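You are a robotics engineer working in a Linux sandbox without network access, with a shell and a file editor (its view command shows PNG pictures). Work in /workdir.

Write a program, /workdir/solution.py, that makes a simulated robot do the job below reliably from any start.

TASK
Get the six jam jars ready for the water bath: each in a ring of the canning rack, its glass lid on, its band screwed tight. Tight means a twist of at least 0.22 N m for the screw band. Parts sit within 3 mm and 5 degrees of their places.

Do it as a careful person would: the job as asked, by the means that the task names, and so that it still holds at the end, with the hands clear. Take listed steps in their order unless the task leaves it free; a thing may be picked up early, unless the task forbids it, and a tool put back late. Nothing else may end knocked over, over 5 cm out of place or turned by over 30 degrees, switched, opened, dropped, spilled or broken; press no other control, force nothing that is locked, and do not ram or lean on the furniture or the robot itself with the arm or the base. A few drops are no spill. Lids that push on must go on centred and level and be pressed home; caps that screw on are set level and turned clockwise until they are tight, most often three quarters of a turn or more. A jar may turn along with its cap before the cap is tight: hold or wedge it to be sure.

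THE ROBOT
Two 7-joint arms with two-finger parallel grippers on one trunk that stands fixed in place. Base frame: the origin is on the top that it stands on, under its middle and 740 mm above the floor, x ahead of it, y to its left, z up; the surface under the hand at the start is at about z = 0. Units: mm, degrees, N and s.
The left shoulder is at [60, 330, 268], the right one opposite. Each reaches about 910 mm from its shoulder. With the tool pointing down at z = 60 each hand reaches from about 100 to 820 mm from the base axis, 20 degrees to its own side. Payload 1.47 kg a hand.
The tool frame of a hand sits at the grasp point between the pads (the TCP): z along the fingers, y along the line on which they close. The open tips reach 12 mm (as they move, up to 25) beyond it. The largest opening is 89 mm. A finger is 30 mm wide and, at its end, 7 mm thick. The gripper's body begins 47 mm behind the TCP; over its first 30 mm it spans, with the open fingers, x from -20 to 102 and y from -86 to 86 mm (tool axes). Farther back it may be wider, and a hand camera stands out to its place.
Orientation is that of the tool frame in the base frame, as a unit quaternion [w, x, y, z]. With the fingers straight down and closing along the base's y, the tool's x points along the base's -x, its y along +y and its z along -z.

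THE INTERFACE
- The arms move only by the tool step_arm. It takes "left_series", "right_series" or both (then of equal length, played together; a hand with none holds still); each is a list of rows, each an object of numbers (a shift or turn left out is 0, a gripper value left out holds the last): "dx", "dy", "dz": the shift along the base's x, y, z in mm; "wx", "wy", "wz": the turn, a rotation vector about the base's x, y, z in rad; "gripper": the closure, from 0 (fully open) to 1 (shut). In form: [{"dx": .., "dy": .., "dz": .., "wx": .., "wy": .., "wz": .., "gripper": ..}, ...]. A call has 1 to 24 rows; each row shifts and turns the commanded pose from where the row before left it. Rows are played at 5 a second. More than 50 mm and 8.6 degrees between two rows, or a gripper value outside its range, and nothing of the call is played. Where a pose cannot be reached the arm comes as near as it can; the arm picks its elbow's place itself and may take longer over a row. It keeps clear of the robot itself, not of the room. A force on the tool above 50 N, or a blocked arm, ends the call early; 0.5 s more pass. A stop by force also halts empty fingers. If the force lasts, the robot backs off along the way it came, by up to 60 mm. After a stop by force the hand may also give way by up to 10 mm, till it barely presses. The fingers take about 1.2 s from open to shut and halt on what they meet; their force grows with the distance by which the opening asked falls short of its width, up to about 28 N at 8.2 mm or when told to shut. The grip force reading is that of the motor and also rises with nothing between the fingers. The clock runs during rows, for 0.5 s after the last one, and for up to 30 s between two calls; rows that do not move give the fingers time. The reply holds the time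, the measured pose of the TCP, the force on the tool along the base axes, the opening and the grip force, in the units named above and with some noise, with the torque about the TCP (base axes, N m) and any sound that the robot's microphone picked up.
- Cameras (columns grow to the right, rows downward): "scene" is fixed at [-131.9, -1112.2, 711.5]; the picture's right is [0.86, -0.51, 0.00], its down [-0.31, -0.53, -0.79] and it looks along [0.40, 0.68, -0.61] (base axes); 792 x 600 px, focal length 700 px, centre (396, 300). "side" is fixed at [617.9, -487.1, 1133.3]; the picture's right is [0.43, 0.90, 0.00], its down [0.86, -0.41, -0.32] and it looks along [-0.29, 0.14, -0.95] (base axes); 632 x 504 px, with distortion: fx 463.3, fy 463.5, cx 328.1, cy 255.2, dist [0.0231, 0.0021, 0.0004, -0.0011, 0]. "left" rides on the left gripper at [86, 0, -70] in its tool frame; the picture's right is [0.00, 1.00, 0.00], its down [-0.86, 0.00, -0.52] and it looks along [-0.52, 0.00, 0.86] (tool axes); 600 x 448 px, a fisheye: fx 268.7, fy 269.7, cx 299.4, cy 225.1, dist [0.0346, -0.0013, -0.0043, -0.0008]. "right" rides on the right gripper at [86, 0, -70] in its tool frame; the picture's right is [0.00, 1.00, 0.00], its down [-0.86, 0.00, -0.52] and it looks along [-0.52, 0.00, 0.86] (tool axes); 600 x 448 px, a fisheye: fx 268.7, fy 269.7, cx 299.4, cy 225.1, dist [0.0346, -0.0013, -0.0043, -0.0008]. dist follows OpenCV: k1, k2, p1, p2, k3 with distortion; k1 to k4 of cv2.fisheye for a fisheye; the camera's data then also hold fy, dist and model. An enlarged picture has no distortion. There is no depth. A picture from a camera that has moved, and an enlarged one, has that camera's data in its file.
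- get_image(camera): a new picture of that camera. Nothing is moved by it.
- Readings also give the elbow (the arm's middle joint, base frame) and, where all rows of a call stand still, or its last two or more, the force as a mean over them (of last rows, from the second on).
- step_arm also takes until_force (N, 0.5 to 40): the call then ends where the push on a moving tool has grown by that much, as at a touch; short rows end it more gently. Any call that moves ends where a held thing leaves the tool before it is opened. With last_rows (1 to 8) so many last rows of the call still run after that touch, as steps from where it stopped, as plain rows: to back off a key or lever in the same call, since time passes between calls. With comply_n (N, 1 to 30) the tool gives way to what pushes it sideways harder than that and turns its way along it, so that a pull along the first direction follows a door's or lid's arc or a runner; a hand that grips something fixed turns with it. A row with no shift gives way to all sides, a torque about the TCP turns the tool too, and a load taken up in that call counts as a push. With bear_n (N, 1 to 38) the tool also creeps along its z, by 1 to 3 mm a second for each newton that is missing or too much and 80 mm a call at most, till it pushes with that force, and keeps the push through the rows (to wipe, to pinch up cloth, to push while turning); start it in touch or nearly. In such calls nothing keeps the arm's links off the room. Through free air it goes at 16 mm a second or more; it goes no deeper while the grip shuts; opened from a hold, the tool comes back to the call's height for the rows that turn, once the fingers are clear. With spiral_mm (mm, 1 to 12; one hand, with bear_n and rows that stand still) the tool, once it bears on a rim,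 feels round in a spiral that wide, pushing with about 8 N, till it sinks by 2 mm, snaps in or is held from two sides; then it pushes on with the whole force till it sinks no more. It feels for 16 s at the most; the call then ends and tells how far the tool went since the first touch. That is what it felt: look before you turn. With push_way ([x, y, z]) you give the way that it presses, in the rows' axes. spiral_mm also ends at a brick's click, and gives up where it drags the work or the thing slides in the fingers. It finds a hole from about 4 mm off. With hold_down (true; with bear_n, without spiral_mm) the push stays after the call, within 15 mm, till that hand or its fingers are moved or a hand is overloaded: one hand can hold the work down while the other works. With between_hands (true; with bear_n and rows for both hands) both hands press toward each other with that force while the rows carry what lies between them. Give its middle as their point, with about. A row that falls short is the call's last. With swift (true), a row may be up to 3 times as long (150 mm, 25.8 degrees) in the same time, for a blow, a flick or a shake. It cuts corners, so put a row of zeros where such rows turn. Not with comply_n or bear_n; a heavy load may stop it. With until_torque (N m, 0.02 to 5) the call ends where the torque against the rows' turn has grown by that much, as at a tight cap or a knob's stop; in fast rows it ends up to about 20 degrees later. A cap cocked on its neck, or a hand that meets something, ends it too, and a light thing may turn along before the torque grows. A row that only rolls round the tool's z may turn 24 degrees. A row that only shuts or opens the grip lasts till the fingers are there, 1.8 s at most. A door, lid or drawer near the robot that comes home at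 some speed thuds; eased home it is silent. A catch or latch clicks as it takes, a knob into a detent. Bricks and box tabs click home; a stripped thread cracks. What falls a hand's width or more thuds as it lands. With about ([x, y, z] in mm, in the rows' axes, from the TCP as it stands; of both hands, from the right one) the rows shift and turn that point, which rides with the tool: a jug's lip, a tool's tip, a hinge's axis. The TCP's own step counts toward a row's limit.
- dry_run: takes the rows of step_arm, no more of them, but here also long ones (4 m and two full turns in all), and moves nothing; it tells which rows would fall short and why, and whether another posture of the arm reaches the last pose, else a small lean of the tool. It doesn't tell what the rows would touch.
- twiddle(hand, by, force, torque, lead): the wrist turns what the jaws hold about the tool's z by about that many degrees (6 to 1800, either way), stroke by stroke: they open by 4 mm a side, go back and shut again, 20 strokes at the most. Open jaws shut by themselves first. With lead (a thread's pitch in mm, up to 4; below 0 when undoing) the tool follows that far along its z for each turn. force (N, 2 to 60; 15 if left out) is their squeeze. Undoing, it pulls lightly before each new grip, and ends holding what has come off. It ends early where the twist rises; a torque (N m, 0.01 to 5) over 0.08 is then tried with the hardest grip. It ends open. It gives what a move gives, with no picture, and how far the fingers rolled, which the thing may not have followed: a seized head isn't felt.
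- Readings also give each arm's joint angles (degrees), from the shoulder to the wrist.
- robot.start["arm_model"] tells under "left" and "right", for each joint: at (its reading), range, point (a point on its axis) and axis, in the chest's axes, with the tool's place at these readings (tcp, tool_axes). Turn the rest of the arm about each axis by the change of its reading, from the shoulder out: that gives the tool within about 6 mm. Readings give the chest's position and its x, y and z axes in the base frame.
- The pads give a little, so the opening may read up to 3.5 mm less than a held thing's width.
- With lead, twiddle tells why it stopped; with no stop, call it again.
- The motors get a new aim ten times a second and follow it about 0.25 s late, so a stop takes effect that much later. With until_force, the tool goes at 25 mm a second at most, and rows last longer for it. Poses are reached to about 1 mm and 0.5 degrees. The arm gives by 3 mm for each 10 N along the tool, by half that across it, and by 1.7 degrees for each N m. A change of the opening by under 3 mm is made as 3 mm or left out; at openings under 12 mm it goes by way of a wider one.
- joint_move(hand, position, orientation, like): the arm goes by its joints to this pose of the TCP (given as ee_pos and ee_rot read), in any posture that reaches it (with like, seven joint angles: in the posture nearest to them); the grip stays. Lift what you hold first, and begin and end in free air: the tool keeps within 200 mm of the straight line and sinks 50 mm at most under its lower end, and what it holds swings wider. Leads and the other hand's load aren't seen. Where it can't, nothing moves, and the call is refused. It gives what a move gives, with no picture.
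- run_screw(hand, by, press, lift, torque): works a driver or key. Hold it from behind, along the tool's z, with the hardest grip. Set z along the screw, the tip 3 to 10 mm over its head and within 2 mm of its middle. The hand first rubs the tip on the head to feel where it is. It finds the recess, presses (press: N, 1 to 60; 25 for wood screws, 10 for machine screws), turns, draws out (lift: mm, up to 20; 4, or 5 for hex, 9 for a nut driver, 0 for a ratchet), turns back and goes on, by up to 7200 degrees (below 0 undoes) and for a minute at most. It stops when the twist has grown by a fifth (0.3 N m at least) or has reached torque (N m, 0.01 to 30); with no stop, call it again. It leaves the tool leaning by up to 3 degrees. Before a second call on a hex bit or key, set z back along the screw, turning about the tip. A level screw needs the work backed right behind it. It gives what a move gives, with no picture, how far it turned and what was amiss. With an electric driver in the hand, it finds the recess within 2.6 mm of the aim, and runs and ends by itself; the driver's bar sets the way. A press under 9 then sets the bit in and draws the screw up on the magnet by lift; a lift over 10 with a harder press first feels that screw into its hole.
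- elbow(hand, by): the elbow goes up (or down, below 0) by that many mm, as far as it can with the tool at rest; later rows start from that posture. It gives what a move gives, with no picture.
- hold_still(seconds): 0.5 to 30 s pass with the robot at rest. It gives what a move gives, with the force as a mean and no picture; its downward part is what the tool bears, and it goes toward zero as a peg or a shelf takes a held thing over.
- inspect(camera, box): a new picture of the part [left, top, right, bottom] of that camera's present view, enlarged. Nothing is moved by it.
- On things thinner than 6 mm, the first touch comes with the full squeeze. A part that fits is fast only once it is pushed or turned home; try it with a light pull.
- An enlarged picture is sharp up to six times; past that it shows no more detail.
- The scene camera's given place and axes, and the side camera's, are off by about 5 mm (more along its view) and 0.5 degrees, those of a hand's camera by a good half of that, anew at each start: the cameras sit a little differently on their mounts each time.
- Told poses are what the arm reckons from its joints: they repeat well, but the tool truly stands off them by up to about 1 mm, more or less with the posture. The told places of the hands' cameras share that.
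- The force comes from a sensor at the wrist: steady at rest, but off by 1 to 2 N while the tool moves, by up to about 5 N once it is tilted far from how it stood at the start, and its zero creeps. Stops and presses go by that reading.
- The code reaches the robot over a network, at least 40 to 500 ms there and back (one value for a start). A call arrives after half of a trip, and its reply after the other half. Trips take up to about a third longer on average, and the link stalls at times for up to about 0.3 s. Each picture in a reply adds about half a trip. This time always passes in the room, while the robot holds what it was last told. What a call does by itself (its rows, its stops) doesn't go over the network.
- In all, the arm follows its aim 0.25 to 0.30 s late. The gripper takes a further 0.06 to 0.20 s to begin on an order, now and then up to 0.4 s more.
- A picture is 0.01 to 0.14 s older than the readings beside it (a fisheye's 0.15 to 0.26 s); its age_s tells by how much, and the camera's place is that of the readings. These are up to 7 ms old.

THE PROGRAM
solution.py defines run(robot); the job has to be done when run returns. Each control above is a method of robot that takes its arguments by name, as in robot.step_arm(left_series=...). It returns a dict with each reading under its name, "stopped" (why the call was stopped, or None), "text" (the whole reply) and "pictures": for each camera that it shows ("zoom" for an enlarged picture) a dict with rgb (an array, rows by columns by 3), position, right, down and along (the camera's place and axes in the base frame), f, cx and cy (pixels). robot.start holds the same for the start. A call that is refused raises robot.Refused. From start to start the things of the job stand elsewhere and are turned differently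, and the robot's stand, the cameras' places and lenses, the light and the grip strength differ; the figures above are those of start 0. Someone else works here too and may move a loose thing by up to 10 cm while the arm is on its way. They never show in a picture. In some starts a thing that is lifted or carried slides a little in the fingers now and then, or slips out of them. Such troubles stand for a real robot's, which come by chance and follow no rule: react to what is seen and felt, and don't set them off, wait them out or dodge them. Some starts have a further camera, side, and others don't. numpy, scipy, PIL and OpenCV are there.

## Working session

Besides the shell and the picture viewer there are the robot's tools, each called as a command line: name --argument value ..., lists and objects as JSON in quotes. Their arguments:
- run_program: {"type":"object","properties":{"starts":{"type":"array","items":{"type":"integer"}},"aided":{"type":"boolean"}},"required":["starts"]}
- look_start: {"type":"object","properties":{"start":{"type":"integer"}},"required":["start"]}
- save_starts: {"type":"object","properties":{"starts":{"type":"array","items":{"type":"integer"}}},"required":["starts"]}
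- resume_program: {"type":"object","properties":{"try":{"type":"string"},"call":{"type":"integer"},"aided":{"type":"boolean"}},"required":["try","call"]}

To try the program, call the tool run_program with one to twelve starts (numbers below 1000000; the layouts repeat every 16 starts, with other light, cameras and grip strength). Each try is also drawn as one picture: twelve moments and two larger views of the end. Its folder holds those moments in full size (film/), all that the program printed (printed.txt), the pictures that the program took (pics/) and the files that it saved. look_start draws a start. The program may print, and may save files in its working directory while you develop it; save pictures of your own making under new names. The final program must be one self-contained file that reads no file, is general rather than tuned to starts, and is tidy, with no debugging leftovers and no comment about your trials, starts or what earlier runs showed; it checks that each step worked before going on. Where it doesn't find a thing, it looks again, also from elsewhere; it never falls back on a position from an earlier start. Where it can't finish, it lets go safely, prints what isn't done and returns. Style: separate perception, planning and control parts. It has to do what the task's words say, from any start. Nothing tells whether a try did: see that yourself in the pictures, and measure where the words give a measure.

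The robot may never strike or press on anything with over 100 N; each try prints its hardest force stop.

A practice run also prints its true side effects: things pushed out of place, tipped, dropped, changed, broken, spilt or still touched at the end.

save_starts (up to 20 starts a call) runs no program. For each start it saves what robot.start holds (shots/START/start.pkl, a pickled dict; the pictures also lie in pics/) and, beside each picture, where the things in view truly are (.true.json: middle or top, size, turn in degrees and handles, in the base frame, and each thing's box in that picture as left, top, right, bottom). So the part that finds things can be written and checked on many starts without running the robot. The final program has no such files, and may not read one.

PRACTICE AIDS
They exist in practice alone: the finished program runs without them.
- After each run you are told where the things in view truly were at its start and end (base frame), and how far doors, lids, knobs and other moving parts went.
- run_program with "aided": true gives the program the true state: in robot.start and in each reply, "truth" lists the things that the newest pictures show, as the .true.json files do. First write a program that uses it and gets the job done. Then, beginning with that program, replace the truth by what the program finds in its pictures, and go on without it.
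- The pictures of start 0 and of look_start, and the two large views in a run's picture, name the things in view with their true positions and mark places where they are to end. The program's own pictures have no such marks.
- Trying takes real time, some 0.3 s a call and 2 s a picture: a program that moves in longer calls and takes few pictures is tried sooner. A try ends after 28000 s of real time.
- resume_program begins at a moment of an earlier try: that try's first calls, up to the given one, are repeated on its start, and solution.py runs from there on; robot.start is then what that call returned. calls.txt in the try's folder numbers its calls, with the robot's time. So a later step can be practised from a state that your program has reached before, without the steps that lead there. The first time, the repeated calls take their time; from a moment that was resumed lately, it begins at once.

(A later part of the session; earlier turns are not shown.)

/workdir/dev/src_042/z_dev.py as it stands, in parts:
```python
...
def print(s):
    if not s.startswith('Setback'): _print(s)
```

run_program --starts '[128,129,131,134,135,136,138,140,142,143]'

```text
start 128: the program ran to its end; ended at 2498 s after 1515 calls; force stops 0; side effects: none; picture: runs/042_start128/film.png
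truly, at the start (base frame, mm): canning rack middle [378.0, -289.0, 35.0], turned -93.0 degrees; red jam jar middle [310.0, -109.0, 40.0], turned 25.0 degrees; glass lid middle [152.0, -216.0, 7.0], turned -87.0 degrees; red jam jar middle [354.0, 13.0, 40.0], turned -98.0 degrees; glass lid middle [191.0, -92.0, 7.0], turned -73.0 degrees; red jam jar middle [239.0, -9.0, 40.0], turned 96.0 degrees; glass lid middle [130.0, 82.0, 7.0], turned 176.0 degrees; red jam jar middle [550.0, 176.0, 40.0], turned -116.0 degrees; glass lid middle [120.0, -555.0, 7.0], turned 11.0 degrees; red jam jar middle [409.0, -84.0, 40.0], turned -123.0 degrees; glass lid middle [367.0, -627.0, 7.0], turned -66.0 degrees; red jam jar middle [466.0, 21.0, 40.0], turned -97.0 degrees; glass lid middle [284.0, -777.0, 7.0], turned -48.0 degrees; screw band middle [319.0, -499.0, 11.0], turned 174.0 degrees; screw band middle [443.0, -538.0, 11.0], turned -178.0 degrees; screw band middle [414.0, -756.0, 11.0], turned -171.0 degrees
truly, at the end (base frame, mm): canning rack middle [378.0, -290.0, 35.0], turned -92.0 degrees; red jam jar middle [449.0, -253.0, 48.0], turned 179.0 degrees; glass lid middle [375.0, -369.0, 88.0], turned 83.0 degrees; red jam jar middle [374.0, -369.0, 48.0], turned -7.0 degrees; glass lid middle [311.0, -247.0, 88.0], turned -144.0 degrees; red jam jar middle [446.0, -333.0, 48.0], turned 72.0 degrees; glass lid middle [383.0, -208.0, 88.0], turned 17.0 degrees; red jam jar middle [382.0, -209.0, 48.0], turned -40.0 degrees; glass lid middle [446.0, -333.0, 88.0], turned 112.0 degrees; red jam jar middle [306.0, -328.0, 48.0], turned -89.0 degrees; glass lid middle [449.0, -253.0, 88.0], turned -68.0 degrees; red jam jar middle [310.0, -247.0, 48.0],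 turned 101.0 degrees; glass lid middle [306.0, -327.0, 88.0], turned 12.0 degrees; screw band middle [382.0, -209.0, 87.0], turned -140.0 degrees; screw band middle [310.0, -247.0, 87.0], turned 123.0 degrees; screw band middle [446.0, -333.0, 87.0], turned -49.0 degrees
Setback: the jar slipped out of the hand.
Setback: the jar slipped out of the hand.
Setback: the fingers met something on their way round the jar.
Setback: the right hand finds no free way.
Setback: the right hand finds no free way.
Setback: the right hand finds no free way.
Setback: the right hand finds no free way.
Setback: the right hand finds no free way.
Setback: the right hand finds no free way.
Setback: the right hand finds no free way.
Setback: the right hand finds no free way.
Setback: the right hand finds no free way.
Setback: the right hand finds no free way.
Setback: the right hand finds no free way.

start 129: the program ran to its end; ended at 1485 s after 828 calls; force stops 0; side effects: none; picture: runs/042_start129/film.png
truly, at the start (base frame, mm): canning rack middle [375.0, -86.0, 35.0], turned -83.0 degrees; red jam jar middle [356.0, 107.0, 40.0], turned -92.0 degrees; glass lid middle [131.0, -113.0, 7.0], turned -25.0 degrees; red jam jar middle [252.0, 98.0, 40.0], turned -59.0 degrees; glass lid middle [238.0, 365.0, 7.0], turned 2.0 degrees; red jam jar middle [142.0, 14.0, 40.0], turned 47.0 degrees; glass lid middle [71.0, 156.0, 7.0], turned 177.0 degrees; red jam jar middle [461.0, 107.0, 40.0], turned -90.0 degrees; glass lid middle [428.0, -435.0, 7.0], turned 4.0 degrees; red jam jar middle [308.0, 207.0, 40.0], turned -8.0 degrees; glass lid middle [185.0, -548.0, 7.0], turned 134.0 degrees; red jam jar middle [440.0, 197.0, 40.0], turned 36.0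 degrees; glass lid middle [569.0, -365.0, 7.0], turned 47.0 degrees; screw band middle [236.0, -434.0, 11.0], turned -139.0 degrees; screw band middle [185.0, -271.0, 11.0], turned 118.0 degrees; screw band middle [288.0, -558.0, 11.0], turned -150.0 degrees
truly, at the end (base frame, mm): canning rack middle [375.0, -86.0, 35.0], turned -83.0 degrees; red jam jar middle [310.0, -134.0, 48.0], turned 66.0 degrees; glass lid middle [438.0, -38.0, 88.0], turned 58.0 degrees; red jam jar middle [384.0, -165.0, 48.0], turned 174.0 degrees; glass lid middle [302.0, -56.0, 88.0], turned -121.0 degrees; red jam jar middle [447.0, -117.0, 48.0], turned -134.0 degrees; glass lid middle [364.0, -7.0, 88.0], turned -77.0 degrees; red jam jar middle [438.0, -37.0, 48.0], turned -108.0 degrees; glass lid middle [311.0, -134.0, 88.0], turned 21.0 degrees; red jam jar middle [303.0, -55.0, 48.0], turned 127.0 degrees; glass lid middle [384.0, -165.0, 88.0], turned -48.0 degrees; red jam jar middle [365.0, -7.0, 48.0], turned 165.0 degrees; glass lid middle [447.0, -117.0, 88.0], turned -3.0 degrees; screw band middle [365.0, -7.0, 87.0], turned 156.0 degrees; screw band middle [310.0, -134.0, 87.0], turned -66.0 degrees; screw band middle [303.0, -55.0, 87.0], turned -47.0 degrees

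start 131: the program ran to its end; ended at 1557 s after 849 calls; force stops 0; side effects: none; picture: runs/042_start131/film.png
truly, at the start (base frame, mm): canning rack middle [362.0, 103.0, 35.0], turned -91.0 degrees; red jam jar middle [350.0, 292.0, 40.0], turned 160.0 degrees; glass lid middle [238.0, 356.0, 7.0], turned 162.0 degrees; red jam jar middle [161.0, 450.0, 40.0], turned -132.0 degrees; glass lid middle [533.0, 436.0, 7.0], turned 43.0 degrees; red jam jar middle [296.0, 449.0, 40.0], turned -6.0 degrees; glass lid middle [123.0, 163.0, 7.0], turned -103.0 degrees; red jam jar middle [480.0, 274.0, 40.0], turned -94.0 degrees; glass lid middle [215.0, -78.0, 7.0], turned 169.0 degrees; red jam jar middle [430.0, 402.0, 40.0], turned 180.0 degrees; glass lid middle [146.0, -164.0, 7.0], turned 98.0 degrees; red jam jar middle [378.0, 493.0, 40.0], turned 166.0 degrees; glass lid middle [348.0, -284.0, 7.0], turned 7.0 degrees; screw band middle [156.0, 37.0, 11.0], turned 87.0 degrees; screw band middle [479.0, -89.0, 11.0], turned -111.0 degrees; screw band middle [355.0, -76.0, 11.0], turned -98.0 degrees
truly, at the end (base frame, mm): canning rack middle [362.0, 103.0, 35.0], turned -91.0 degrees; red jam jar middle [292.0, 144.0, 48.0], turned -94.0 degrees; glass lid middle [363.0, 183.0, 88.0], turned -98.0 degrees; red jam jar middle [291.0, 64.0, 48.0], turned -151.0 degrees; glass lid middle [433.0, 143.0, 88.0], turned 131.0 degrees; red jam jar middle [433.0, 142.0, 48.0], turned 8.0 degrees; glass lid middle [292.0, 144.0, 88.0], turned -154.0 degrees; red jam jar middle [361.0, 22.0, 48.0], turned 93.0 degrees; glass lid middle [430.0, 62.0, 88.0], turned 164.0 degrees; red jam jar middle [364.0, 183.0, 48.0], turned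 107.0 degrees; glass lid middle [292.0, 63.0, 88.0], turned 5.0 degrees; red jam jar middle [430.0, 61.0, 48.0], turned 134.0 degrees; glass lid middle [360.0, 22.0, 88.0], turned 93.0 degrees; screw band middle [433.0, 142.0, 87.0], turned -19.0 degrees; screw band middle [430.0, 61.0, 87.0], turned 8.0 degrees; screw band middle [364.0, 183.0, 87.0], turned -55.0 degrees

start 134: the program ran to its end; ended at 1395 s after 838 calls; force stops 0; side effects: none; picture: runs/042_start134/film.png
truly, at the start (base frame, mm): canning rack middle [366.0, 102.0, 35.0], turned 89.0 degrees; red jam jar middle [343.0, 290.0, 40.0], turned -5.0 degrees; glass lid middle [124.0, 174.0, 7.0], turned 67.0 degrees; red jam jar middle [377.0, 515.0, 40.0], turned 153.0 degrees; glass lid middle [258.0, 344.0, 7.0], turned 8.0 degrees; red jam jar middle [346.0, 425.0, 40.0], turned 2.0 degrees; glass lid middle [184.0, 510.0, 7.0], turned 17.0 degrees; red jam jar middle [426.0, 348.0, 40.0], turned -77.0 degrees; glass lid middle [303.0, -166.0, 7.0], turned -51.0 degrees; red jam jar middle [512.0, 330.0, 40.0], turned 1.0 degrees; glass lid middle [140.0, -250.0, 7.0], turned 143.0 degrees; red jam jar middle [609.0, 383.0, 40.0], turned -163.0 degrees; glass lid middle [413.0, -352.0, 7.0], turned -3.0 degrees; screw band middle [547.0, -344.0, 11.0], turned 17.0 degrees; screw band middle [153.0, 58.0, 11.0], turned -116.0 degrees; screw band middle [302.0, -257.0, 11.0], turned 100.0 degrees
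truly, at the end (base frame, mm): canning rack middle [366.0, 101.0, 35.0], turned 89.0 degrees; red jam jar middle [297.0, 63.0, 48.0], turned -113.0 degrees; glass lid middle [437.0, 141.0, 88.0], turned -48.0 degrees; red jam jar middle [369.0, 182.0, 48.0], turned -14.0 degrees; glass lid middle [369.0, 183.0, 88.0], turned 87.0 degrees; red jam jar middle [365.0, 20.0, 48.0], turned -79.0 degrees; glass lid middle [298.0, 143.0, 88.0], turned -125.0 degrees; red jam jar middle [435.0, 60.0, 48.0], turned -139.0 degrees; glass lid middle [435.0, 60.0, 88.0], turned 156.0 degrees; red jam jar middle [298.0, 142.0, 48.0], turned 33.0 degrees; glass lid middle [296.0, 63.0, 88.0], turned 70.0 degrees; red jam jar middle [437.0, 141.0, 48.0], turned 160.0 degrees; glass lid middle [365.0, 20.0, 88.0], turned 94.0 degrees; screw band middle [298.0, 142.0, 87.0], turned 54.0 degrees; screw band middle [437.0, 141.0, 87.0], turned 63.0 degrees; screw band middle [435.0, 60.0, 87.0], turned 135.0 degrees

start 135: the program ran to its end; ended at 1732 s after 999 calls; force stops 0; side effects: none; picture: runs/042_start135/film.png
truly, at the start (base frame, mm): canning rack middle [367.0, -295.0, 35.0], turned -92.0 degrees; red jam jar middle [153.0, -183.0, 40.0], turned -163.0 degrees; glass lid middle [247.0, -98.0, 7.0], turned -99.0 degrees; red jam jar middle [334.0, -47.0, 40.0], turned -48.0 degrees; glass lid middle [419.0, -118.0, 7.0], turned 92.0 degrees; red jam jar middle [358.0, 61.0, 40.0], turned -51.0 degrees; glass lid middle [191.0, 74.0, 7.0], turned 179.0 degrees; red jam jar middle [506.0, -115.0, 40.0], turned -81.0 degrees; glass lid middle [186.0, -379.0, 7.0], turned -9.0 degrees; red jam jar middle [599.0, -27.0, 40.0], turned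 -103.0 degrees; glass lid middle [82.0, -484.0, 7.0], turned 170.0 degrees; red jam jar middle [511.0, 112.0, 40.0], turned 143.0 degrees; glass lid middle [400.0, -734.0, 7.0], turned -9.0 degrees; screw band middle [250.0, -495.0, 11.0], turned 112.0 degrees; screw band middle [267.0, -639.0, 11.0], turned -146.0 degrees; screw band middle [124.0, -672.0, 11.0], turned -168.0 degrees
truly, at the end (base frame, mm): canning rack middle [368.0, -295.0, 35.0], turned -92.0 degrees; red jam jar middle [438.0, -258.0, 48.0], turned -43.0 degrees; glass lid middle [297.0, -333.0, 88.0], turned 129.0 degrees; red jam jar middle [371.0, -214.0, 48.0], turned 62.0 degrees; glass lid middle [370.0, -214.0, 88.0], turned -172.0 degrees; red jam jar middle [302.0, -253.0, 48.0], turned -105.0 degrees; glass lid middle [302.0, -253.0, 88.0], turned 94.0 degrees; red jam jar middle [366.0, -376.0, 48.0], turned 17.0 degrees; glass lid middle [366.0, -376.0, 88.0], turned -69.0 degrees; red jam jar middle [296.0, -333.0, 48.0], turned 57.0 degrees; glass lid middle [437.0, -338.0, 88.0], turned 10.0 degrees; red jam jar middle [437.0, -338.0, 48.0], turned -47.0 degrees; glass lid middle [438.0, -258.0, 88.0], turned -112.0 degrees; screw band middle [302.0, -253.0, 87.0], turned 123.0 degrees; screw band middle [371.0, -214.0, 87.0], turned -73.0 degrees; screw band middle [296.0, -333.0, 87.0], turned -175.0 degrees
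Setback: the grip missed the jar.
Setback: the lid slipped out of the hand.

start 136: the program ran to its end; ended at 1795 s after 1057 calls; force stops 0; side effects: none; picture: runs/042_start136/film.png
truly, at the start (base frame, mm): canning rack middle [357.0, -481.0, 35.0], turned -90.0 degrees; red jam jar middle [178.0, -244.0, 40.0], turned -47.0 degrees; glass lid middle [283.0, -310.0, 7.0], turned -49.0 degrees; red jam jar middle [541.0, -103.0, 40.0], turned -4.0 degrees; glass lid middle [144.0, -121.0, 7.0], turned 109.0 degrees; red jam jar middle [294.0, -103.0, 40.0], turned 162.0 degrees; glass lid middle [434.0, -85.0, 7.0], turned 38.0 degrees; red jam jar middle [422.0, -295.0, 40.0], turned 88.0 degrees; glass lid middle [145.0, -524.0, 7.0], turned 1.0 degrees; red jam jar middle [368.0, -197.0, 40.0], turned -177.0 degrees; glass lid middle [343.0, -839.0, 7.0], turned 139.0 degrees; red jam jar middle [534.0, -197.0, 40.0], turned -83.0 degrees; glass lid middle [130.0, -614.0, 7.0], turned -60.0 degrees; screw band middle [327.0, -655.0, 11.0], turned -110.0 degrees; screw band middle [429.0, -754.0, 11.0], turned -1.0 degrees; screw band middle [60.0, -766.0, 11.0], turned -117.0 degrees
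truly, at the end (base frame, mm): canning rack middle [357.0, -481.0, 35.0], turned -90.0 degrees; red jam jar middle [426.0, -440.0, 48.0], turned 71.0 degrees; glass lid middle [358.0, -560.0, 88.0], turned -20.0 degrees; red jam jar middle [358.0, -560.0, 48.0], turned -74.0 degrees; glass lid middle [356.0, -400.0, 88.0], turned -98.0 degrees; red jam jar middle [356.0, -400.0, 48.0], turned -19.0 degrees; glass lid middle [426.0, -440.0, 88.0], turned -130.0 degrees; red jam jar middle [426.0, -519.0, 48.0], turned 118.0 degrees; glass lid middle [286.0, -441.0, 88.0], turned -35.0 degrees; red jam jar middle [287.0, -521.0, 48.0], turned -141.0 degrees; glass lid middle [426.0, -519.0, 88.0], turned -40.0 degrees; red jam jar middle [287.0, -441.0, 48.0], turned 78.0 degrees; glass lid middle [287.0, -521.0, 88.0], turned 56.0 degrees; screw band middle [426.0, -440.0, 87.0], turned 118.0 degrees; screw band middle [358.0, -560.0, 87.0], turned -109.0 degrees; screw band middle [427.0, -519.0, 87.0], turned 118.0 degrees
Setback: the jar slipped out of the hand.
Setback: the fingers met something on their way round the jar.
Setback: the fingers met something on their way round the jar.
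Setback: the fingers met something on their way round the jar.
Setback: joint_move was refused: it found no way there; nothing moved.

start 138: the program ran to its end; ended at 1657 s after 941 calls; force stops 0; side effects: none; picture: runs/042_start138/film.png
truly, at the start (base frame, mm): canning rack middle [416.0, 80.0, 35.0], turned 179.0 degrees; red jam jar middle [291.0, 398.0, 40.0], turned 51.0 degrees; glass lid middle [393.0, 401.0, 7.0], turned -170.0 degrees; red jam jar middle [140.0, 488.0, 40.0], turned 139.0 degrees; glass lid middle [122.0, 183.0, 7.0], turned -73.0 degrees; red jam jar middle [528.0, 475.0, 40.0], turned -119.0 degrees; glass lid middle [250.0, 284.0, 7.0], turned 152.0 degrees; red jam jar middle [550.0, 384.0, 40.0], turned -167.0 degrees; glass lid middle [213.0, -295.0, 7.0], turned 165.0 degrees; red jam jar middle [463.0, 296.0, 40.0], turned -92.0 degrees; glass lid middle [233.0, 54.0, 7.0], turned 163.0 degrees; red jam jar middle [266.0, 514.0, 40.0], turned -168.0 degrees; glass lid middle [424.0, -216.0, 7.0], turned -115.0 degrees; screw band middle [95.0, 54.0, 11.0], turned -179.0 degrees; screw band middle [101.0, -108.0, 11.0], turned -111.0 degrees; screw band middle [216.0, -114.0, 11.0], turned 96.0 degrees
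truly, at the end (base frame, mm): canning rack middle [416.0, 80.0, 35.0], turned 179.0 degrees; red jam jar middle [375.0, 11.0, 48.0], turned -166.0 degrees; glass lid middle [458.0, 150.0, 88.0], turned 119.0 degrees; red jam jar middle [455.0, 10.0, 48.0], turned 119.0 degrees; glass lid middle [337.0, 81.0, 88.0], turned 14.0 degrees; red jam jar middle [496.0, 79.0, 48.0], turned 155.0 degrees; glass lid middle [378.0, 151.0, 88.0], turned 98.0 degrees; red jam jar middle [378.0, 151.0, 48.0], turned 128.0 degrees; glass lid middle [375.0, 11.0, 88.0], turned 174.0 degrees; red jam jar middle [336.0, 82.0, 48.0], turned 61.0 degrees; glass lid middle [496.0, 79.0, 88.0], turned -38.0 degrees; red jam jar middle [459.0, 149.0, 48.0], turned 131.0 degrees; glass lid middle [455.0, 10.0, 88.0], turned -26.0 degrees; screw band middle [496.0, 79.0, 87.0], turned 11.0 degrees; screw band middle [459.0, 149.0, 87.0], turned 134.0 degrees; screw band middle [378.0, 151.0, 87.0], turned -108.0 degrees
Setback: the lid slipped out of the hand.
Setback: the closed jar slipped out of the hand.

start 140: the program ran to its end; ended at 1849 s after 999 calls; force stops 0; side effects: none; picture: runs/042_start140/film.png
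truly, at the start (base frame, mm): canning rack middle [326.0, -286.0, 35.0], turned -91.0 degrees; red jam jar middle [334.0, -108.0, 40.0], turned 140.0 degrees; glass lid middle [196.0, -112.0, 7.0], turned -69.0 degrees; red jam jar middle [305.0, -8.0, 40.0], turned -69.0 degrees; glass lid middle [92.0, -22.0, 7.0], turned -99.0 degrees; red jam jar middle [497.0, 65.0, 40.0], turned -16.0 degrees; glass lid middle [209.0, 5.0, 7.0], turned -92.0 degrees; red jam jar middle [448.0, -87.0, 40.0], turned -8.0 degrees; glass lid middle [95.0, -197.0, 7.0], turned -100.0 degrees; red jam jar middle [345.0, 143.0, 40.0], turned 100.0 degrees; glass lid middle [122.0, -431.0, 7.0], turned -9.0 degrees; red jam jar middle [398.0, 2.0, 40.0], turned -70.0 degrees; glass lid middle [88.0, -657.0, 7.0], turned 134.0 degrees; screw band middle [234.0, -477.0, 11.0], turned -63.0 degrees; screw band middle [311.0, -564.0, 11.0], turned 175.0 degrees; screw band middle [267.0, -666.0, 11.0], turned 163.0 degrees
truly, at the end (base frame, mm): canning rack middle [325.0, -286.0, 35.0], turned -91.0 degrees; red jam jar middle [394.0, -328.0, 48.0], turned -8.0 degrees; glass lid middle [257.0, -246.0, 88.0], turned 150.0 degrees; red jam jar middle [327.0, -205.0, 48.0], turned -30.0 degrees; glass lid middle [256.0, -325.0, 88.0], turned -121.0 degrees; red jam jar middle [396.0, -248.0, 48.0], turned -8.0 degrees; glass lid middle [327.0, -205.0, 88.0], turned 33.0 degrees; red jam jar middle [258.0, -246.0, 48.0], turned 68.0 degrees; glass lid middle [324.0, -365.0, 88.0], turned 166.0 degrees; red jam jar middle [256.0, -325.0, 48.0], turned 92.0 degrees; glass lid middle [394.0, -327.0, 88.0], turned 121.0 degrees; red jam jar middle [324.0, -365.0, 48.0], turned 8.0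 degrees; glass lid middle [396.0, -247.0, 88.0], turned 4.0 degrees; screw band middle [324.0, -365.0, 87.0], turned -61.0 degrees; screw band middle [256.0, -325.0, 87.0], turned -19.0 degrees; screw band middle [258.0, -246.0, 87.0], turned -130.0 degrees
Setback: the fingers met something on their way round the jar.
Setback: the place for the lid in ring 3 is not plainly seen.

start 142: the program ran to its end; ended at 1589 s after 868 calls; force stops 0; side effects: none; picture: runs/042_start142/film.png
truly, at the start (base frame, mm): canning rack middle [357.0, 213.0, 35.0], turned 88.0 degrees; red jam jar middle [149.0, 432.0, 40.0], turned 63.0 degrees; glass lid middle [256.0, 384.0, 7.0], turned -158.0 degrees; red jam jar middle [504.0, 435.0, 40.0], turned 174.0 degrees; glass lid middle [388.0, 489.0, 7.0], turned -114.0 degrees; red jam jar middle [366.0, 615.0, 40.0], turned 84.0 degrees; glass lid middle [276.0, 624.0, 7.0], turned -124.0 degrees; red jam jar middle [395.0, 390.0, 40.0], turned -157.0 degrees; glass lid middle [120.0, -175.0, 7.0], turned -111.0 degrees; red jam jar middle [298.0, 489.0, 40.0], turned 50.0 degrees; glass lid middle [478.0, -92.0, 7.0], turned 174.0 degrees; red jam jar middle [534.0, 613.0, 40.0], turned 84.0 degrees; glass lid middle [249.0, 34.0, 7.0], turned -139.0 degrees; screw band middle [266.0, -122.0, 11.0], turned 75.0 degrees; screw band middle [370.0, -102.0, 11.0], turned -168.0 degrees; screw band middle [124.0, 34.0, 11.0], turned -71.0 degrees
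truly, at the end (base frame, mm): canning rack middle [357.0, 213.0, 35.0], turned 88.0 degrees; red jam jar middle [428.0, 251.0, 48.0], turned 71.0 degrees; glass lid middle [361.0, 293.0, 88.0], turned -59.0 degrees; red jam jar middle [425.0, 172.0, 48.0], turned -106.0 degrees; glass lid middle [290.0, 254.0, 88.0], turned 156.0 degrees; red jam jar middle [287.0, 175.0, 48.0], turned -143.0 degrees; glass lid middle [428.0, 250.0, 88.0], turned 98.0 degrees; red jam jar middle [290.0, 254.0, 48.0], turned -72.0 degrees; glass lid middle [355.0, 134.0, 88.0], turned -63.0 degrees; red jam jar middle [355.0, 133.0, 48.0], turned 123.0 degrees; glass lid middle [287.0, 175.0, 88.0], turned 138.0 degrees; red jam jar middle [360.0, 293.0, 48.0], turned 28.0 degrees; glass lid middle [426.0, 172.0, 88.0], turned 41.0 degrees; screw band middle [290.0, 254.0, 87.0], turned 116.0 degrees; screw band middle [360.0, 293.0, 87.0], turned 41.0 degrees; screw band middle [428.0, 251.0, 87.0], turned -178.0 degrees
Setback: the fingers met something on their way round the jar.

start 143: the program ran to its end; ended at 2274 s after 1133 calls; force stops 0; side effects: none; picture: runs/042_start143/film.png
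truly, at the start (base frame, mm): canning rack middle [368.0, 9.0, 35.0], turned -91.0 degrees; red jam jar middle [384.0, 195.0, 40.0], turned -162.0 degrees; glass lid middle [452.0, 428.0, 7.0], turned -137.0 degrees; red jam jar middle [332.0, 361.0, 40.0], turned 55.0 degrees; glass lid middle [108.0, 210.0, 7.0], turned -33.0 degrees; red jam jar middle [253.0, 188.0, 40.0], turned 167.0 degrees; glass lid middle [125.0, -36.0, 7.0], turned -141.0 degrees; red jam jar middle [490.0, 178.0, 40.0], turned -13.0 degrees; glass lid middle [60.0, -118.0, 7.0], turned 80.0 degrees; red jam jar middle [518.0, 286.0, 40.0], turned -29.0 degrees; glass lid middle [262.0, -215.0, 7.0], turned 80.0 degrees; red jam jar middle [587.0, 432.0, 40.0], turned -27.0 degrees; glass lid middle [147.0, -270.0, 7.0], turned 164.0 degrees; screw band middle [348.0, -174.0, 11.0], turned -91.0 degrees; screw band middle [365.0, -283.0, 11.0], turned -55.0 degrees; screw band middle [186.0, -403.0, 11.0], turned 102.0 degrees
truly, at the end (base frame, mm): canning rack middle [368.0, 9.0, 35.0], turned -91.0 degrees; red jam jar middle [439.0, -32.0, 48.0], turned 91.0 degrees; glass lid middle [440.0, 48.0, 88.0], turned -74.0 degrees; red jam jar middle [440.0, 48.0, 48.0], turned -45.0 degrees; glass lid middle [369.0, 90.0, 88.0], turned 119.0 degrees; red jam jar middle [367.0, -70.0, 48.0], turned -136.0 degrees; glass lid middle [298.0, -30.0, 88.0], turned -140.0 degrees; red jam jar middle [370.0, 90.0, 48.0], turned 65.0 degrees; glass lid middle [439.0, -31.0, 88.0], turned 66.0 degrees; red jam jar middle [298.0, -30.0, 48.0], turned -46.0 degrees; glass lid middle [368.0, -70.0, 88.0], turned 152.0 degrees; red jam jar middle [299.0, 50.0, 48.0], turned -60.0 degrees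; glass lid middle [299.0, 50.0, 88.0], turned 74.0 degrees; screw band middle [367.0, -70.0, 87.0], turned 143.0 degrees; screw band middle [298.0, -30.0, 87.0], turned 99.0 degrees; screw band middle [299.0, 50.0, 87.0], turned 176.0 degrees
Setback: the jar slipped out of the hand.
Setback: the left arm was stopped: stopped in row 21 (left hand): the arm was blocked (forearm on something outside); the commanded pose is now the measured one.
Setback: the left arm was stopped: stopped in row 2 (left hand): the arm was blocked (forearm on something outside); the commanded pose is now the measured one.
Setback: the left arm was stopped: stopped in row 2 (left hand): the arm was blocked (forearm on something outside); the commanded pose is now the measured one.
Setback: the left arm was stopped: stopped in row 2 (left hand): the arm was blocked (forearm on something outside); the commanded pose is now the measured one.
Setback: the left arm was stopped: stopped in row 2 (left hand): the arm was blocked (forearm on something outside); the commanded pose is now the measured one.
Setback: the left arm was stopped: stopped in row 2 (left hand): the arm was blocked (forearm on something outside); the commanded pose is now the measured one.
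Setback: the left arm was stopped: stopped in row 2 (left hand): the arm was blocked (forearm on something outside); the commanded pose is now the measured one.
Setback: the left arm was stopped: stopped in row 2 (left hand): the arm was blocked (forearm on something outside); the commanded pose is now the measured one.
Setback: the left arm was stopped: stopped in row 2 (left hand): the arm was blocked (forearm on something outside); the commanded pose is now the measured one.
Setback: the left arm was stopped: stopped in row 2 (left hand): the arm was blocked (forearm on something outside); the commanded pose is now the measured one.
Setback: the left arm was stopped: stopped in row 2 (left hand): the arm was blocked (forearm on something outside); the commanded pose is now the measured one.
Setback: the lid slipped out of the hand.
Setback: the closed jar slipped out of the hand.
Setback: joint_move was refused: it found no way there; nothing moved.
```

```bash
cd /workdir; ls runs/042_start143/film; sed -n '60,260p' runs/042_start143/calls.txt | awk '{printf "%s:%s:%s ", $1,$2,substr($4,1,4); if(NF>4){for(i=5;i<=NF;i++)printf "%s ",$i}} END{print ""}' | cut -c1-5000
```

```text
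00_0s.png
01_50s.png
02_114s.png
03_204s.png
04_324s.png
05_507s.png
06_780s.png
07_963s.png
08_1185s.png
09_1460s.png
10_1895s.png
11_2274s.png
60:135.2:dry_ 61:141.0:step 62:146.8:step 63:151.2:step 64:152.6:hold 65:153.1:get_ 66:153.8:dry_ 67:158.0:step 68:159.4:hold 69:159.9:get_ 70:160.6:dry_ 71:165.2:step 72:166.6:hold 73:167.1:get_ 74:167.8:dry_ 75:172.0:step 76:173.5:hold 77:173.9:get_ 78:193.3:step 79:193.8:dry_ 80:196.8:step 81:198.3:hold 82:198.8:get_ 83:201.0:step 84:204.4:step 85:206.7:step 86:208.3:elbo 87:208.8:dry_ 88:211.4:step 89:211.8:dry_ 90:213.6:step 91:216.0:step 92:216.6:dry_ 93:219.3:step 94:220.8:hold 95:221.2:get_ 96:221.9:dry_ 97:225.8:step 98:227.2:hold 99:227.7:get_ 100:228.3:dry_ 101:232.1:step 102:233.6:hold 103:234.1:get_ 104:239.3:dry_ 105:242.0:step 106:243.5:hold 107:243.9:get_ 108:244.6:dry_ 109:248.4:step 110:249.9:hold 111:250.3:get_ 112:252.1:elbo 113:252.6:dry_ 114:256.4:step 115:257.9:hold 116:258.3:get_ 117:266.8:step 118:267.3:dry_ 119:273.1:step 120:275.9:step 121:277.3:step 122:280.7:step 123:283.0:step 124:284.2:step 125:285.1:dry_ 126:290.3:step 127:290.9:dry_ 128:291.3:dry_ 129:291.8:dry_ 130:292.2:dry_ 131:293.6:step 132:294.1:dry_ 133:294.5:dry_ 134:295.0:dry_ 135:295.4:dry_ 136:296.8:step 137:297.2:dry_ 138:297.7:dry_ 139:298.1:dry_ 140:298.5:dry_ 141:299.8:step 142:300.2:dry_ 143:300.7:dry_ 144:301.1:dry_ 145:301.5:dry_ 146:302.7:step 147:303.1:dry_ 148:303.6:dry_ 149:304.1:dry_ 150:304.5:dry_ 151:305.7:step 152:306.1:dry_ 153:306.6:dry_ 154:307.1:dry_ 155:307.6:dry_ 156:308.9:step 157:309.3:dry_ 158:309.8:dry_ 159:310.2:dry_ 160:310.7:dry_ 161:311.9:step 162:312.4:dry_ 163:312.8:dry_ 164:314.1:step 165:314.5:dry_ 166:315.0:dry_ 167:316.2:step 168:316.7:dry_ 169:317.2:dry_ 170:318.4:step 171:318.8:dry_ 172:319.4:dry_ 173:321.5:step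 174:324.4:elbo 175:324.9:dry_ 176:327.7:step 177:329.2:hold 178:329.6:get_ 179:336.4:step 180:337.7:step 181:339.3:step 182:340.8:hold 183:341.2:get_ 184:344.1:step 185:344.6:dry_ 186:349.2:step 187:350.8:hold 188:351.2:get_ 189:351.9:dry_ 190:355.7:step 191:357.2:hold 192:357.7:get_ 193:358.4:dry_ 194:364.1:step 195:365.5:step 196:366.9:hold 197:367.4:get_ 198:373.8:dry_ 199:375.6:step 200:379.4:join 201:379.9:dry_ 202:385.8:step 203:389.8:step 204:391.3:hold 205:391.8:get_ 206:393.7:elbo 207:394.4:dry_ 208:398.2:step 209:399.7:hold 210:400.1:get_ 211:402.0:elbo 212:402.5:dry_ 213:408.2:step 214:409.6:step 215:411.1:hold 216:411.6:get_ 217:419.0:step 218:419.5:dry_ 219:421.1:step 220:422.5:hold 221:423.0:get_ 222:425.5:step 223:428.9:step 224:431.2:step 225:431.8:dry_ 226:435.1:step 227:436.6:hold 228:437.1:get_ 229:439.8:step 230:441.4:step 231:442.8:hold 232:448.6:step 233:450.3:step 234:451.7:step 235:453.3:step 236:454.8:hold 237:455.2:get_ 238:457.6:dry_ 239:459.6:step 240:463.7:join 241:465.3:step 242:465.8:dry_ 243:471.6:step 244:473.7:step 245:475.1:hold 246:475.6:get_ 247:477.9:step 248:481.3:step 249:483.6:step 250:484.1:dry_ 251:490.0:step 252:492.0:step 253:493.4:hold 254:493.9:get_ 255:496.6:step 256:497.9:step 257:499.4:hold 258:505.2:step 259:506.8:step 260:508.4:step 
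```

View /workdir/runs/042_start143/film.png

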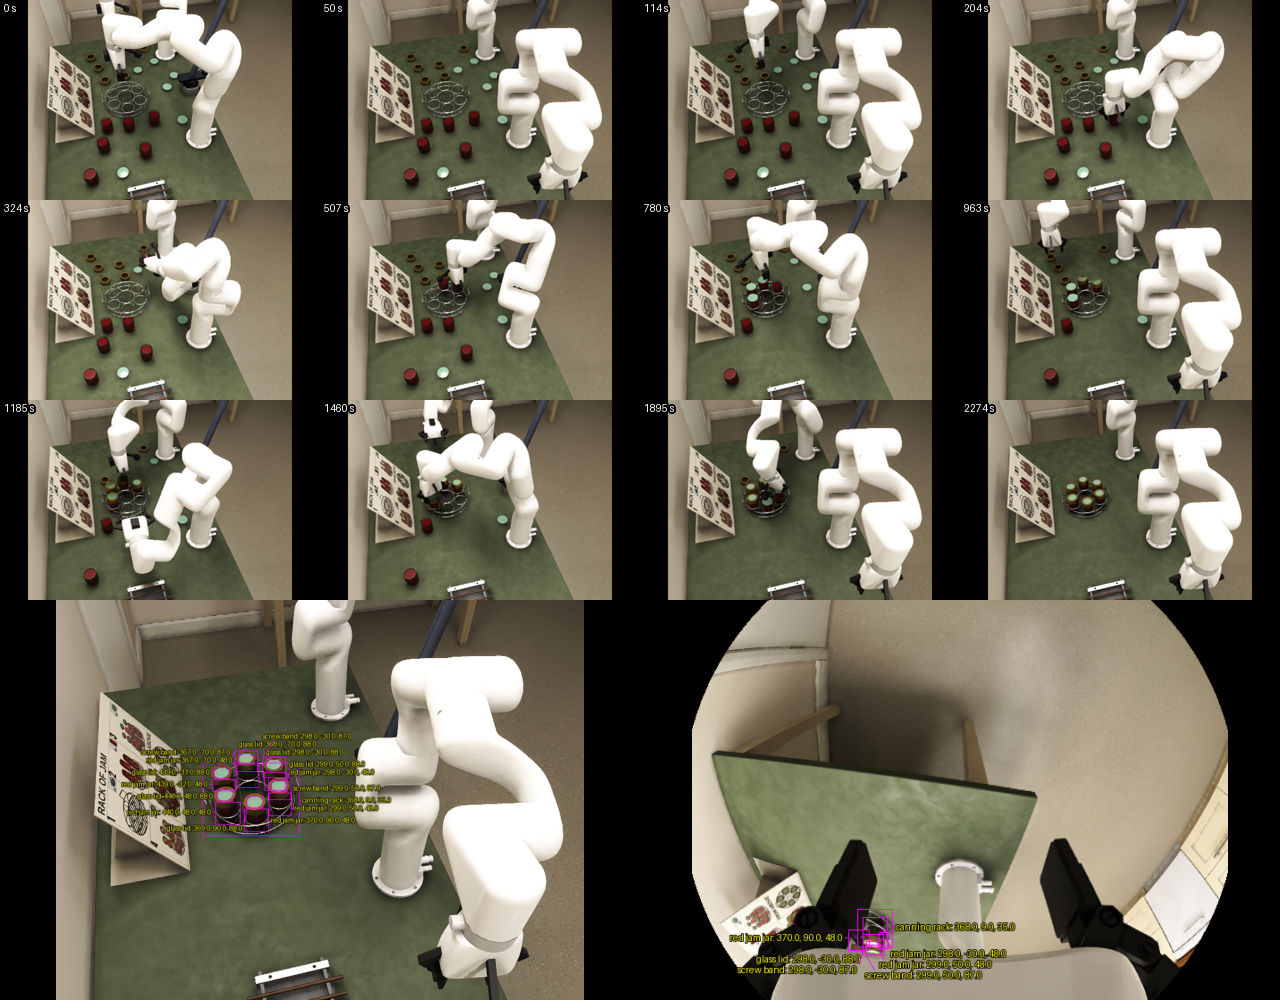

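```bash
cd /workdir; cat > solution.py <<'E'
import pickle
def run(robot):
    s=robot.start
    print(s['text'][:900])
    pickle.dump({k:v for k,v in s.items() if k!='pictures'},open('s.pkl','wb'))
    for c in ('scene','side','right'):
        try: robot.get_image(camera=c)
        except robot.Refused as e: print(c,e)
E
cat dev/kin0.py | head -40
```

```text
import numpy as np, pickle, json, glob
from scipy.spatial.transform import Rotation as Rot
def rodr(a,t):
    K=np.array([[0,-a[2],a[1]],[a[2],0,-a[0]],[-a[1],a[0],0]])
    return np.eye(3)+np.sin(t)*K+(1-np.cos(t))*K@K
class Kin:
    def __init__(s,start,hand):
        m=start['arm_model'][hand]
        C=np.array(start['chest axes']).T; c=np.array(start['chest position'])
        s.at=np.array(m['at']); s.lim=np.array(m['range'])
        s.P=np.array(m['point'])@C.T+c; s.A=np.array(m['axis'])@C.T
        s.A/=np.linalg.norm(s.A,axis=1)[:,None]
        s.tcp=C@np.array(m['tcp'])+c; s.R=C@np.array(m['tool_axes']).T
    def fk(s,q):
        R=np.eye(3);t=np.zeros(3);P=[];A=[]
        for i in range(7):
            P.append(R@s.P[i]+t);A.append(R@s.A[i])
            Ri=rodr(s.A[i],np.radians(q[i]-s.at[i]))
            t=t+R@(s.P[i]-Ri@s.P[i]);R=R@Ri
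        return R@s.tcp+t,R@s.R,np.array(P),np.array(A)
    def ik(s,p,Rt,q,margin=2,it=80):
        q=np.array(q,float)
        for k in range(it):
            x,R,P,A=s.fk(q)
            e=np.r_[p-x,200*Rot.from_matrix(Rt@R.T).as_rotvec()]
            if np.linalg.norm(e)<0.3: return q
            J=np.r_[np.cross(A,x-P).T,200*A.T]
            free=np.ones(7,bool)
            for _ in range(3):
                Jf=J*free
                dq=np.degrees(Jf.T@np.linalg.solve(Jf@Jf.T+100*np.eye(6),e))
                hit=((q>=s.lim[:,1]-margin)&(dq>0))|((q<=s.lim[:,0]+margin)&(dq<0))
                if not hit.any():break
                free&=~hit
            dq*=min(1,20/max(np.abs(dq).max(),1e-9))
            q=np.clip(q+dq,s.lim[:,0]+margin,s.lim[:,1]-margin)
        return None
def down(yaw): return Rot.from_euler('z',yaw,degrees=True).as_matrix()@np.diag([-1,1,-1.])
if __name__=='__main__':
    np.set_printoptions(precision=1,suppress=True,linewidth=150)
```

View /workdir/runs/042_start128/film.png

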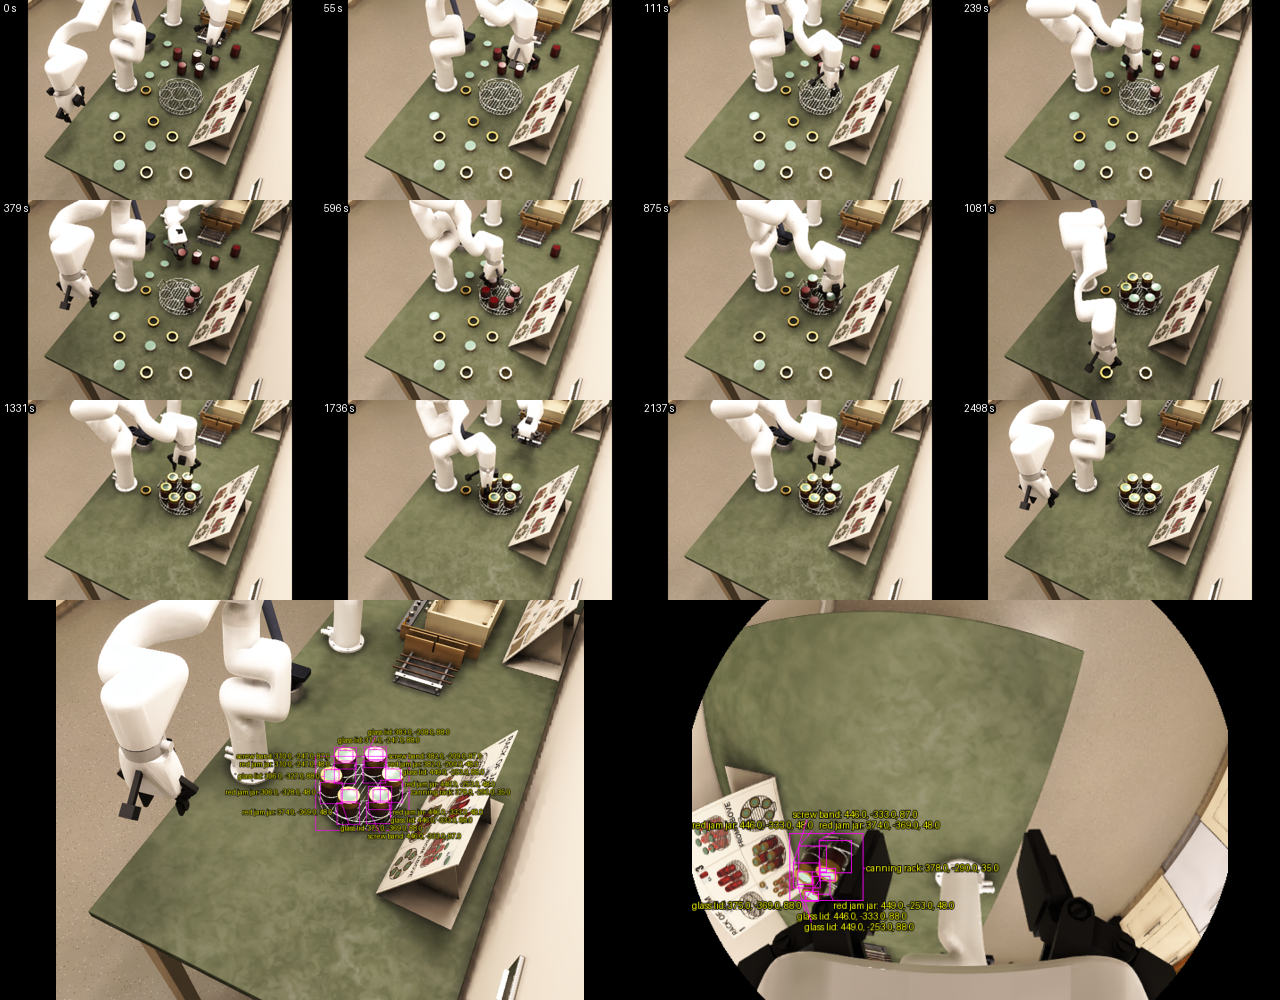

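resume_program --try "042_start143" --call 126 --aided true

```text
start 143: the program ran to its end; ended at 293 s after 3 calls; force stops 0; side effects: jr jar1 is still touched; jr jar2 is still touched; picture: runs/043_start143/film.png
truly, at the start (base frame, mm): canning rack middle [368.0, 9.0, 35.0], turned -91.0 degrees; red jam jar middle [384.0, 195.0, 40.0], turned -162.0 degrees; glass lid middle [452.0, 428.0, 7.0], turned -137.0 degrees; red jam jar middle [332.0, 361.0, 40.0], turned 55.0 degrees; glass lid middle [108.0, 210.0, 7.0], turned -33.0 degrees; red jam jar middle [253.0, 188.0, 40.0], turned 167.0 degrees; glass lid middle [125.0, -36.0, 7.0], turned -141.0 degrees; red jam jar middle [490.0, 178.0, 40.0], turned -13.0 degrees; glass lid middle [60.0, -118.0, 7.0], turned 80.0 degrees; red jam jar middle [518.0, 286.0, 40.0], turned -29.0 degrees; glass lid middle [262.0, -215.0, 7.0], turned 80.0 degrees; red jam jar middle [587.0, 432.0, 40.0], turned -27.0 degrees; glass lid middle [147.0, -270.0, 7.0], turned 164.0 degrees; screw band middle [348.0, -174.0, 11.0], turned -91.0 degrees; screw band middle [365.0, -283.0, 11.0], turned -55.0 degrees; screw band middle [186.0, -403.0, 11.0], turned 102.0 degrees
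truly, at the end (base frame, mm): canning rack middle [368.0, 9.0, 35.0], turned -91.0 degrees; red jam jar middle [384.0, 195.0, 40.0], turned -162.0 degrees; glass lid middle [452.0, 428.0, 7.0], turned -137.0 degrees; red jam jar middle [332.0, 359.0, 41.0], turned 55.0 degrees; glass lid middle [108.0, 210.0, 7.0], turned -33.0 degrees; red jam jar middle [201.0, -96.0, 99.0], turned -104.0 degrees; glass lid middle [125.0, -36.0, 7.0], turned -141.0 degrees; red jam jar middle [490.0, 178.0, 40.0], turned -13.0 degrees; glass lid middle [60.0, -118.0, 7.0], turned 80.0 degrees; red jam jar middle [518.0, 286.0, 40.0], turned -29.0 degrees; glass lid middle [262.0, -215.0, 7.0], turned 80.0 degrees; red jam jar middle [587.0, 432.0, 40.0], turned -27.0 degrees; glass lid middle [147.0, -270.0, 7.0], turned 164.0 degrees; screw band middle [348.0, -174.0, 11.0], turned -91.0 degrees; screw band middle [365.0, -283.0, 11.0], turned -55.0 degrees; screw band middle [186.0, -403.0, 11.0], turned 102.0 degrees
clock: 290.3
left_ee_pos: [196.7, -86.6, 110.1]
left_ee_rot: [0.313, 0.67, -0.513, 0.436]
left_ft_force: [0.2, 0.4, -2.7]
left_moment: [0.05, 0.07, -0.05]
left_width: 57.6
left_finger_force: 25.4
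left_joint angles: [175.4, -101.5, -101.0, 161.8, 11.7, -88.0, -101.0]
left_elbow: [348.0, 301.9, 200.0]
right_ee_pos: [129.5, -724.2, 349.4]
right_ee_rot: [0.0, 0.766, -0.643, 0.0]
right_ft_force: [-0.4, 0.0, 0.0]
right_moment: [-0.01, -0.05, -0.01]
right_width: 88.8
right_finger_force: 0.1
right_joint angles: [-76.4, -15.1, -3.1, 112.7, -0.8, 82.4, 0.7]
right_elbow: [51.1, -305.9, 565.1]
left joints allow a turn about the tool's z of: [70.0, -290.0]
the left forearm leant on something, up to 49 N
chest position: [-0.2, -0.1, 268.0]
chest axes: [[1.0, 0.0, 0.0003], [0.0, 1.0, 0.0004], [-0.0003, -0.0004, 1.0]]
hardest press of base, trunk or arm so far: 45 N
stops so far: 1
stopped in row 21 (le
```

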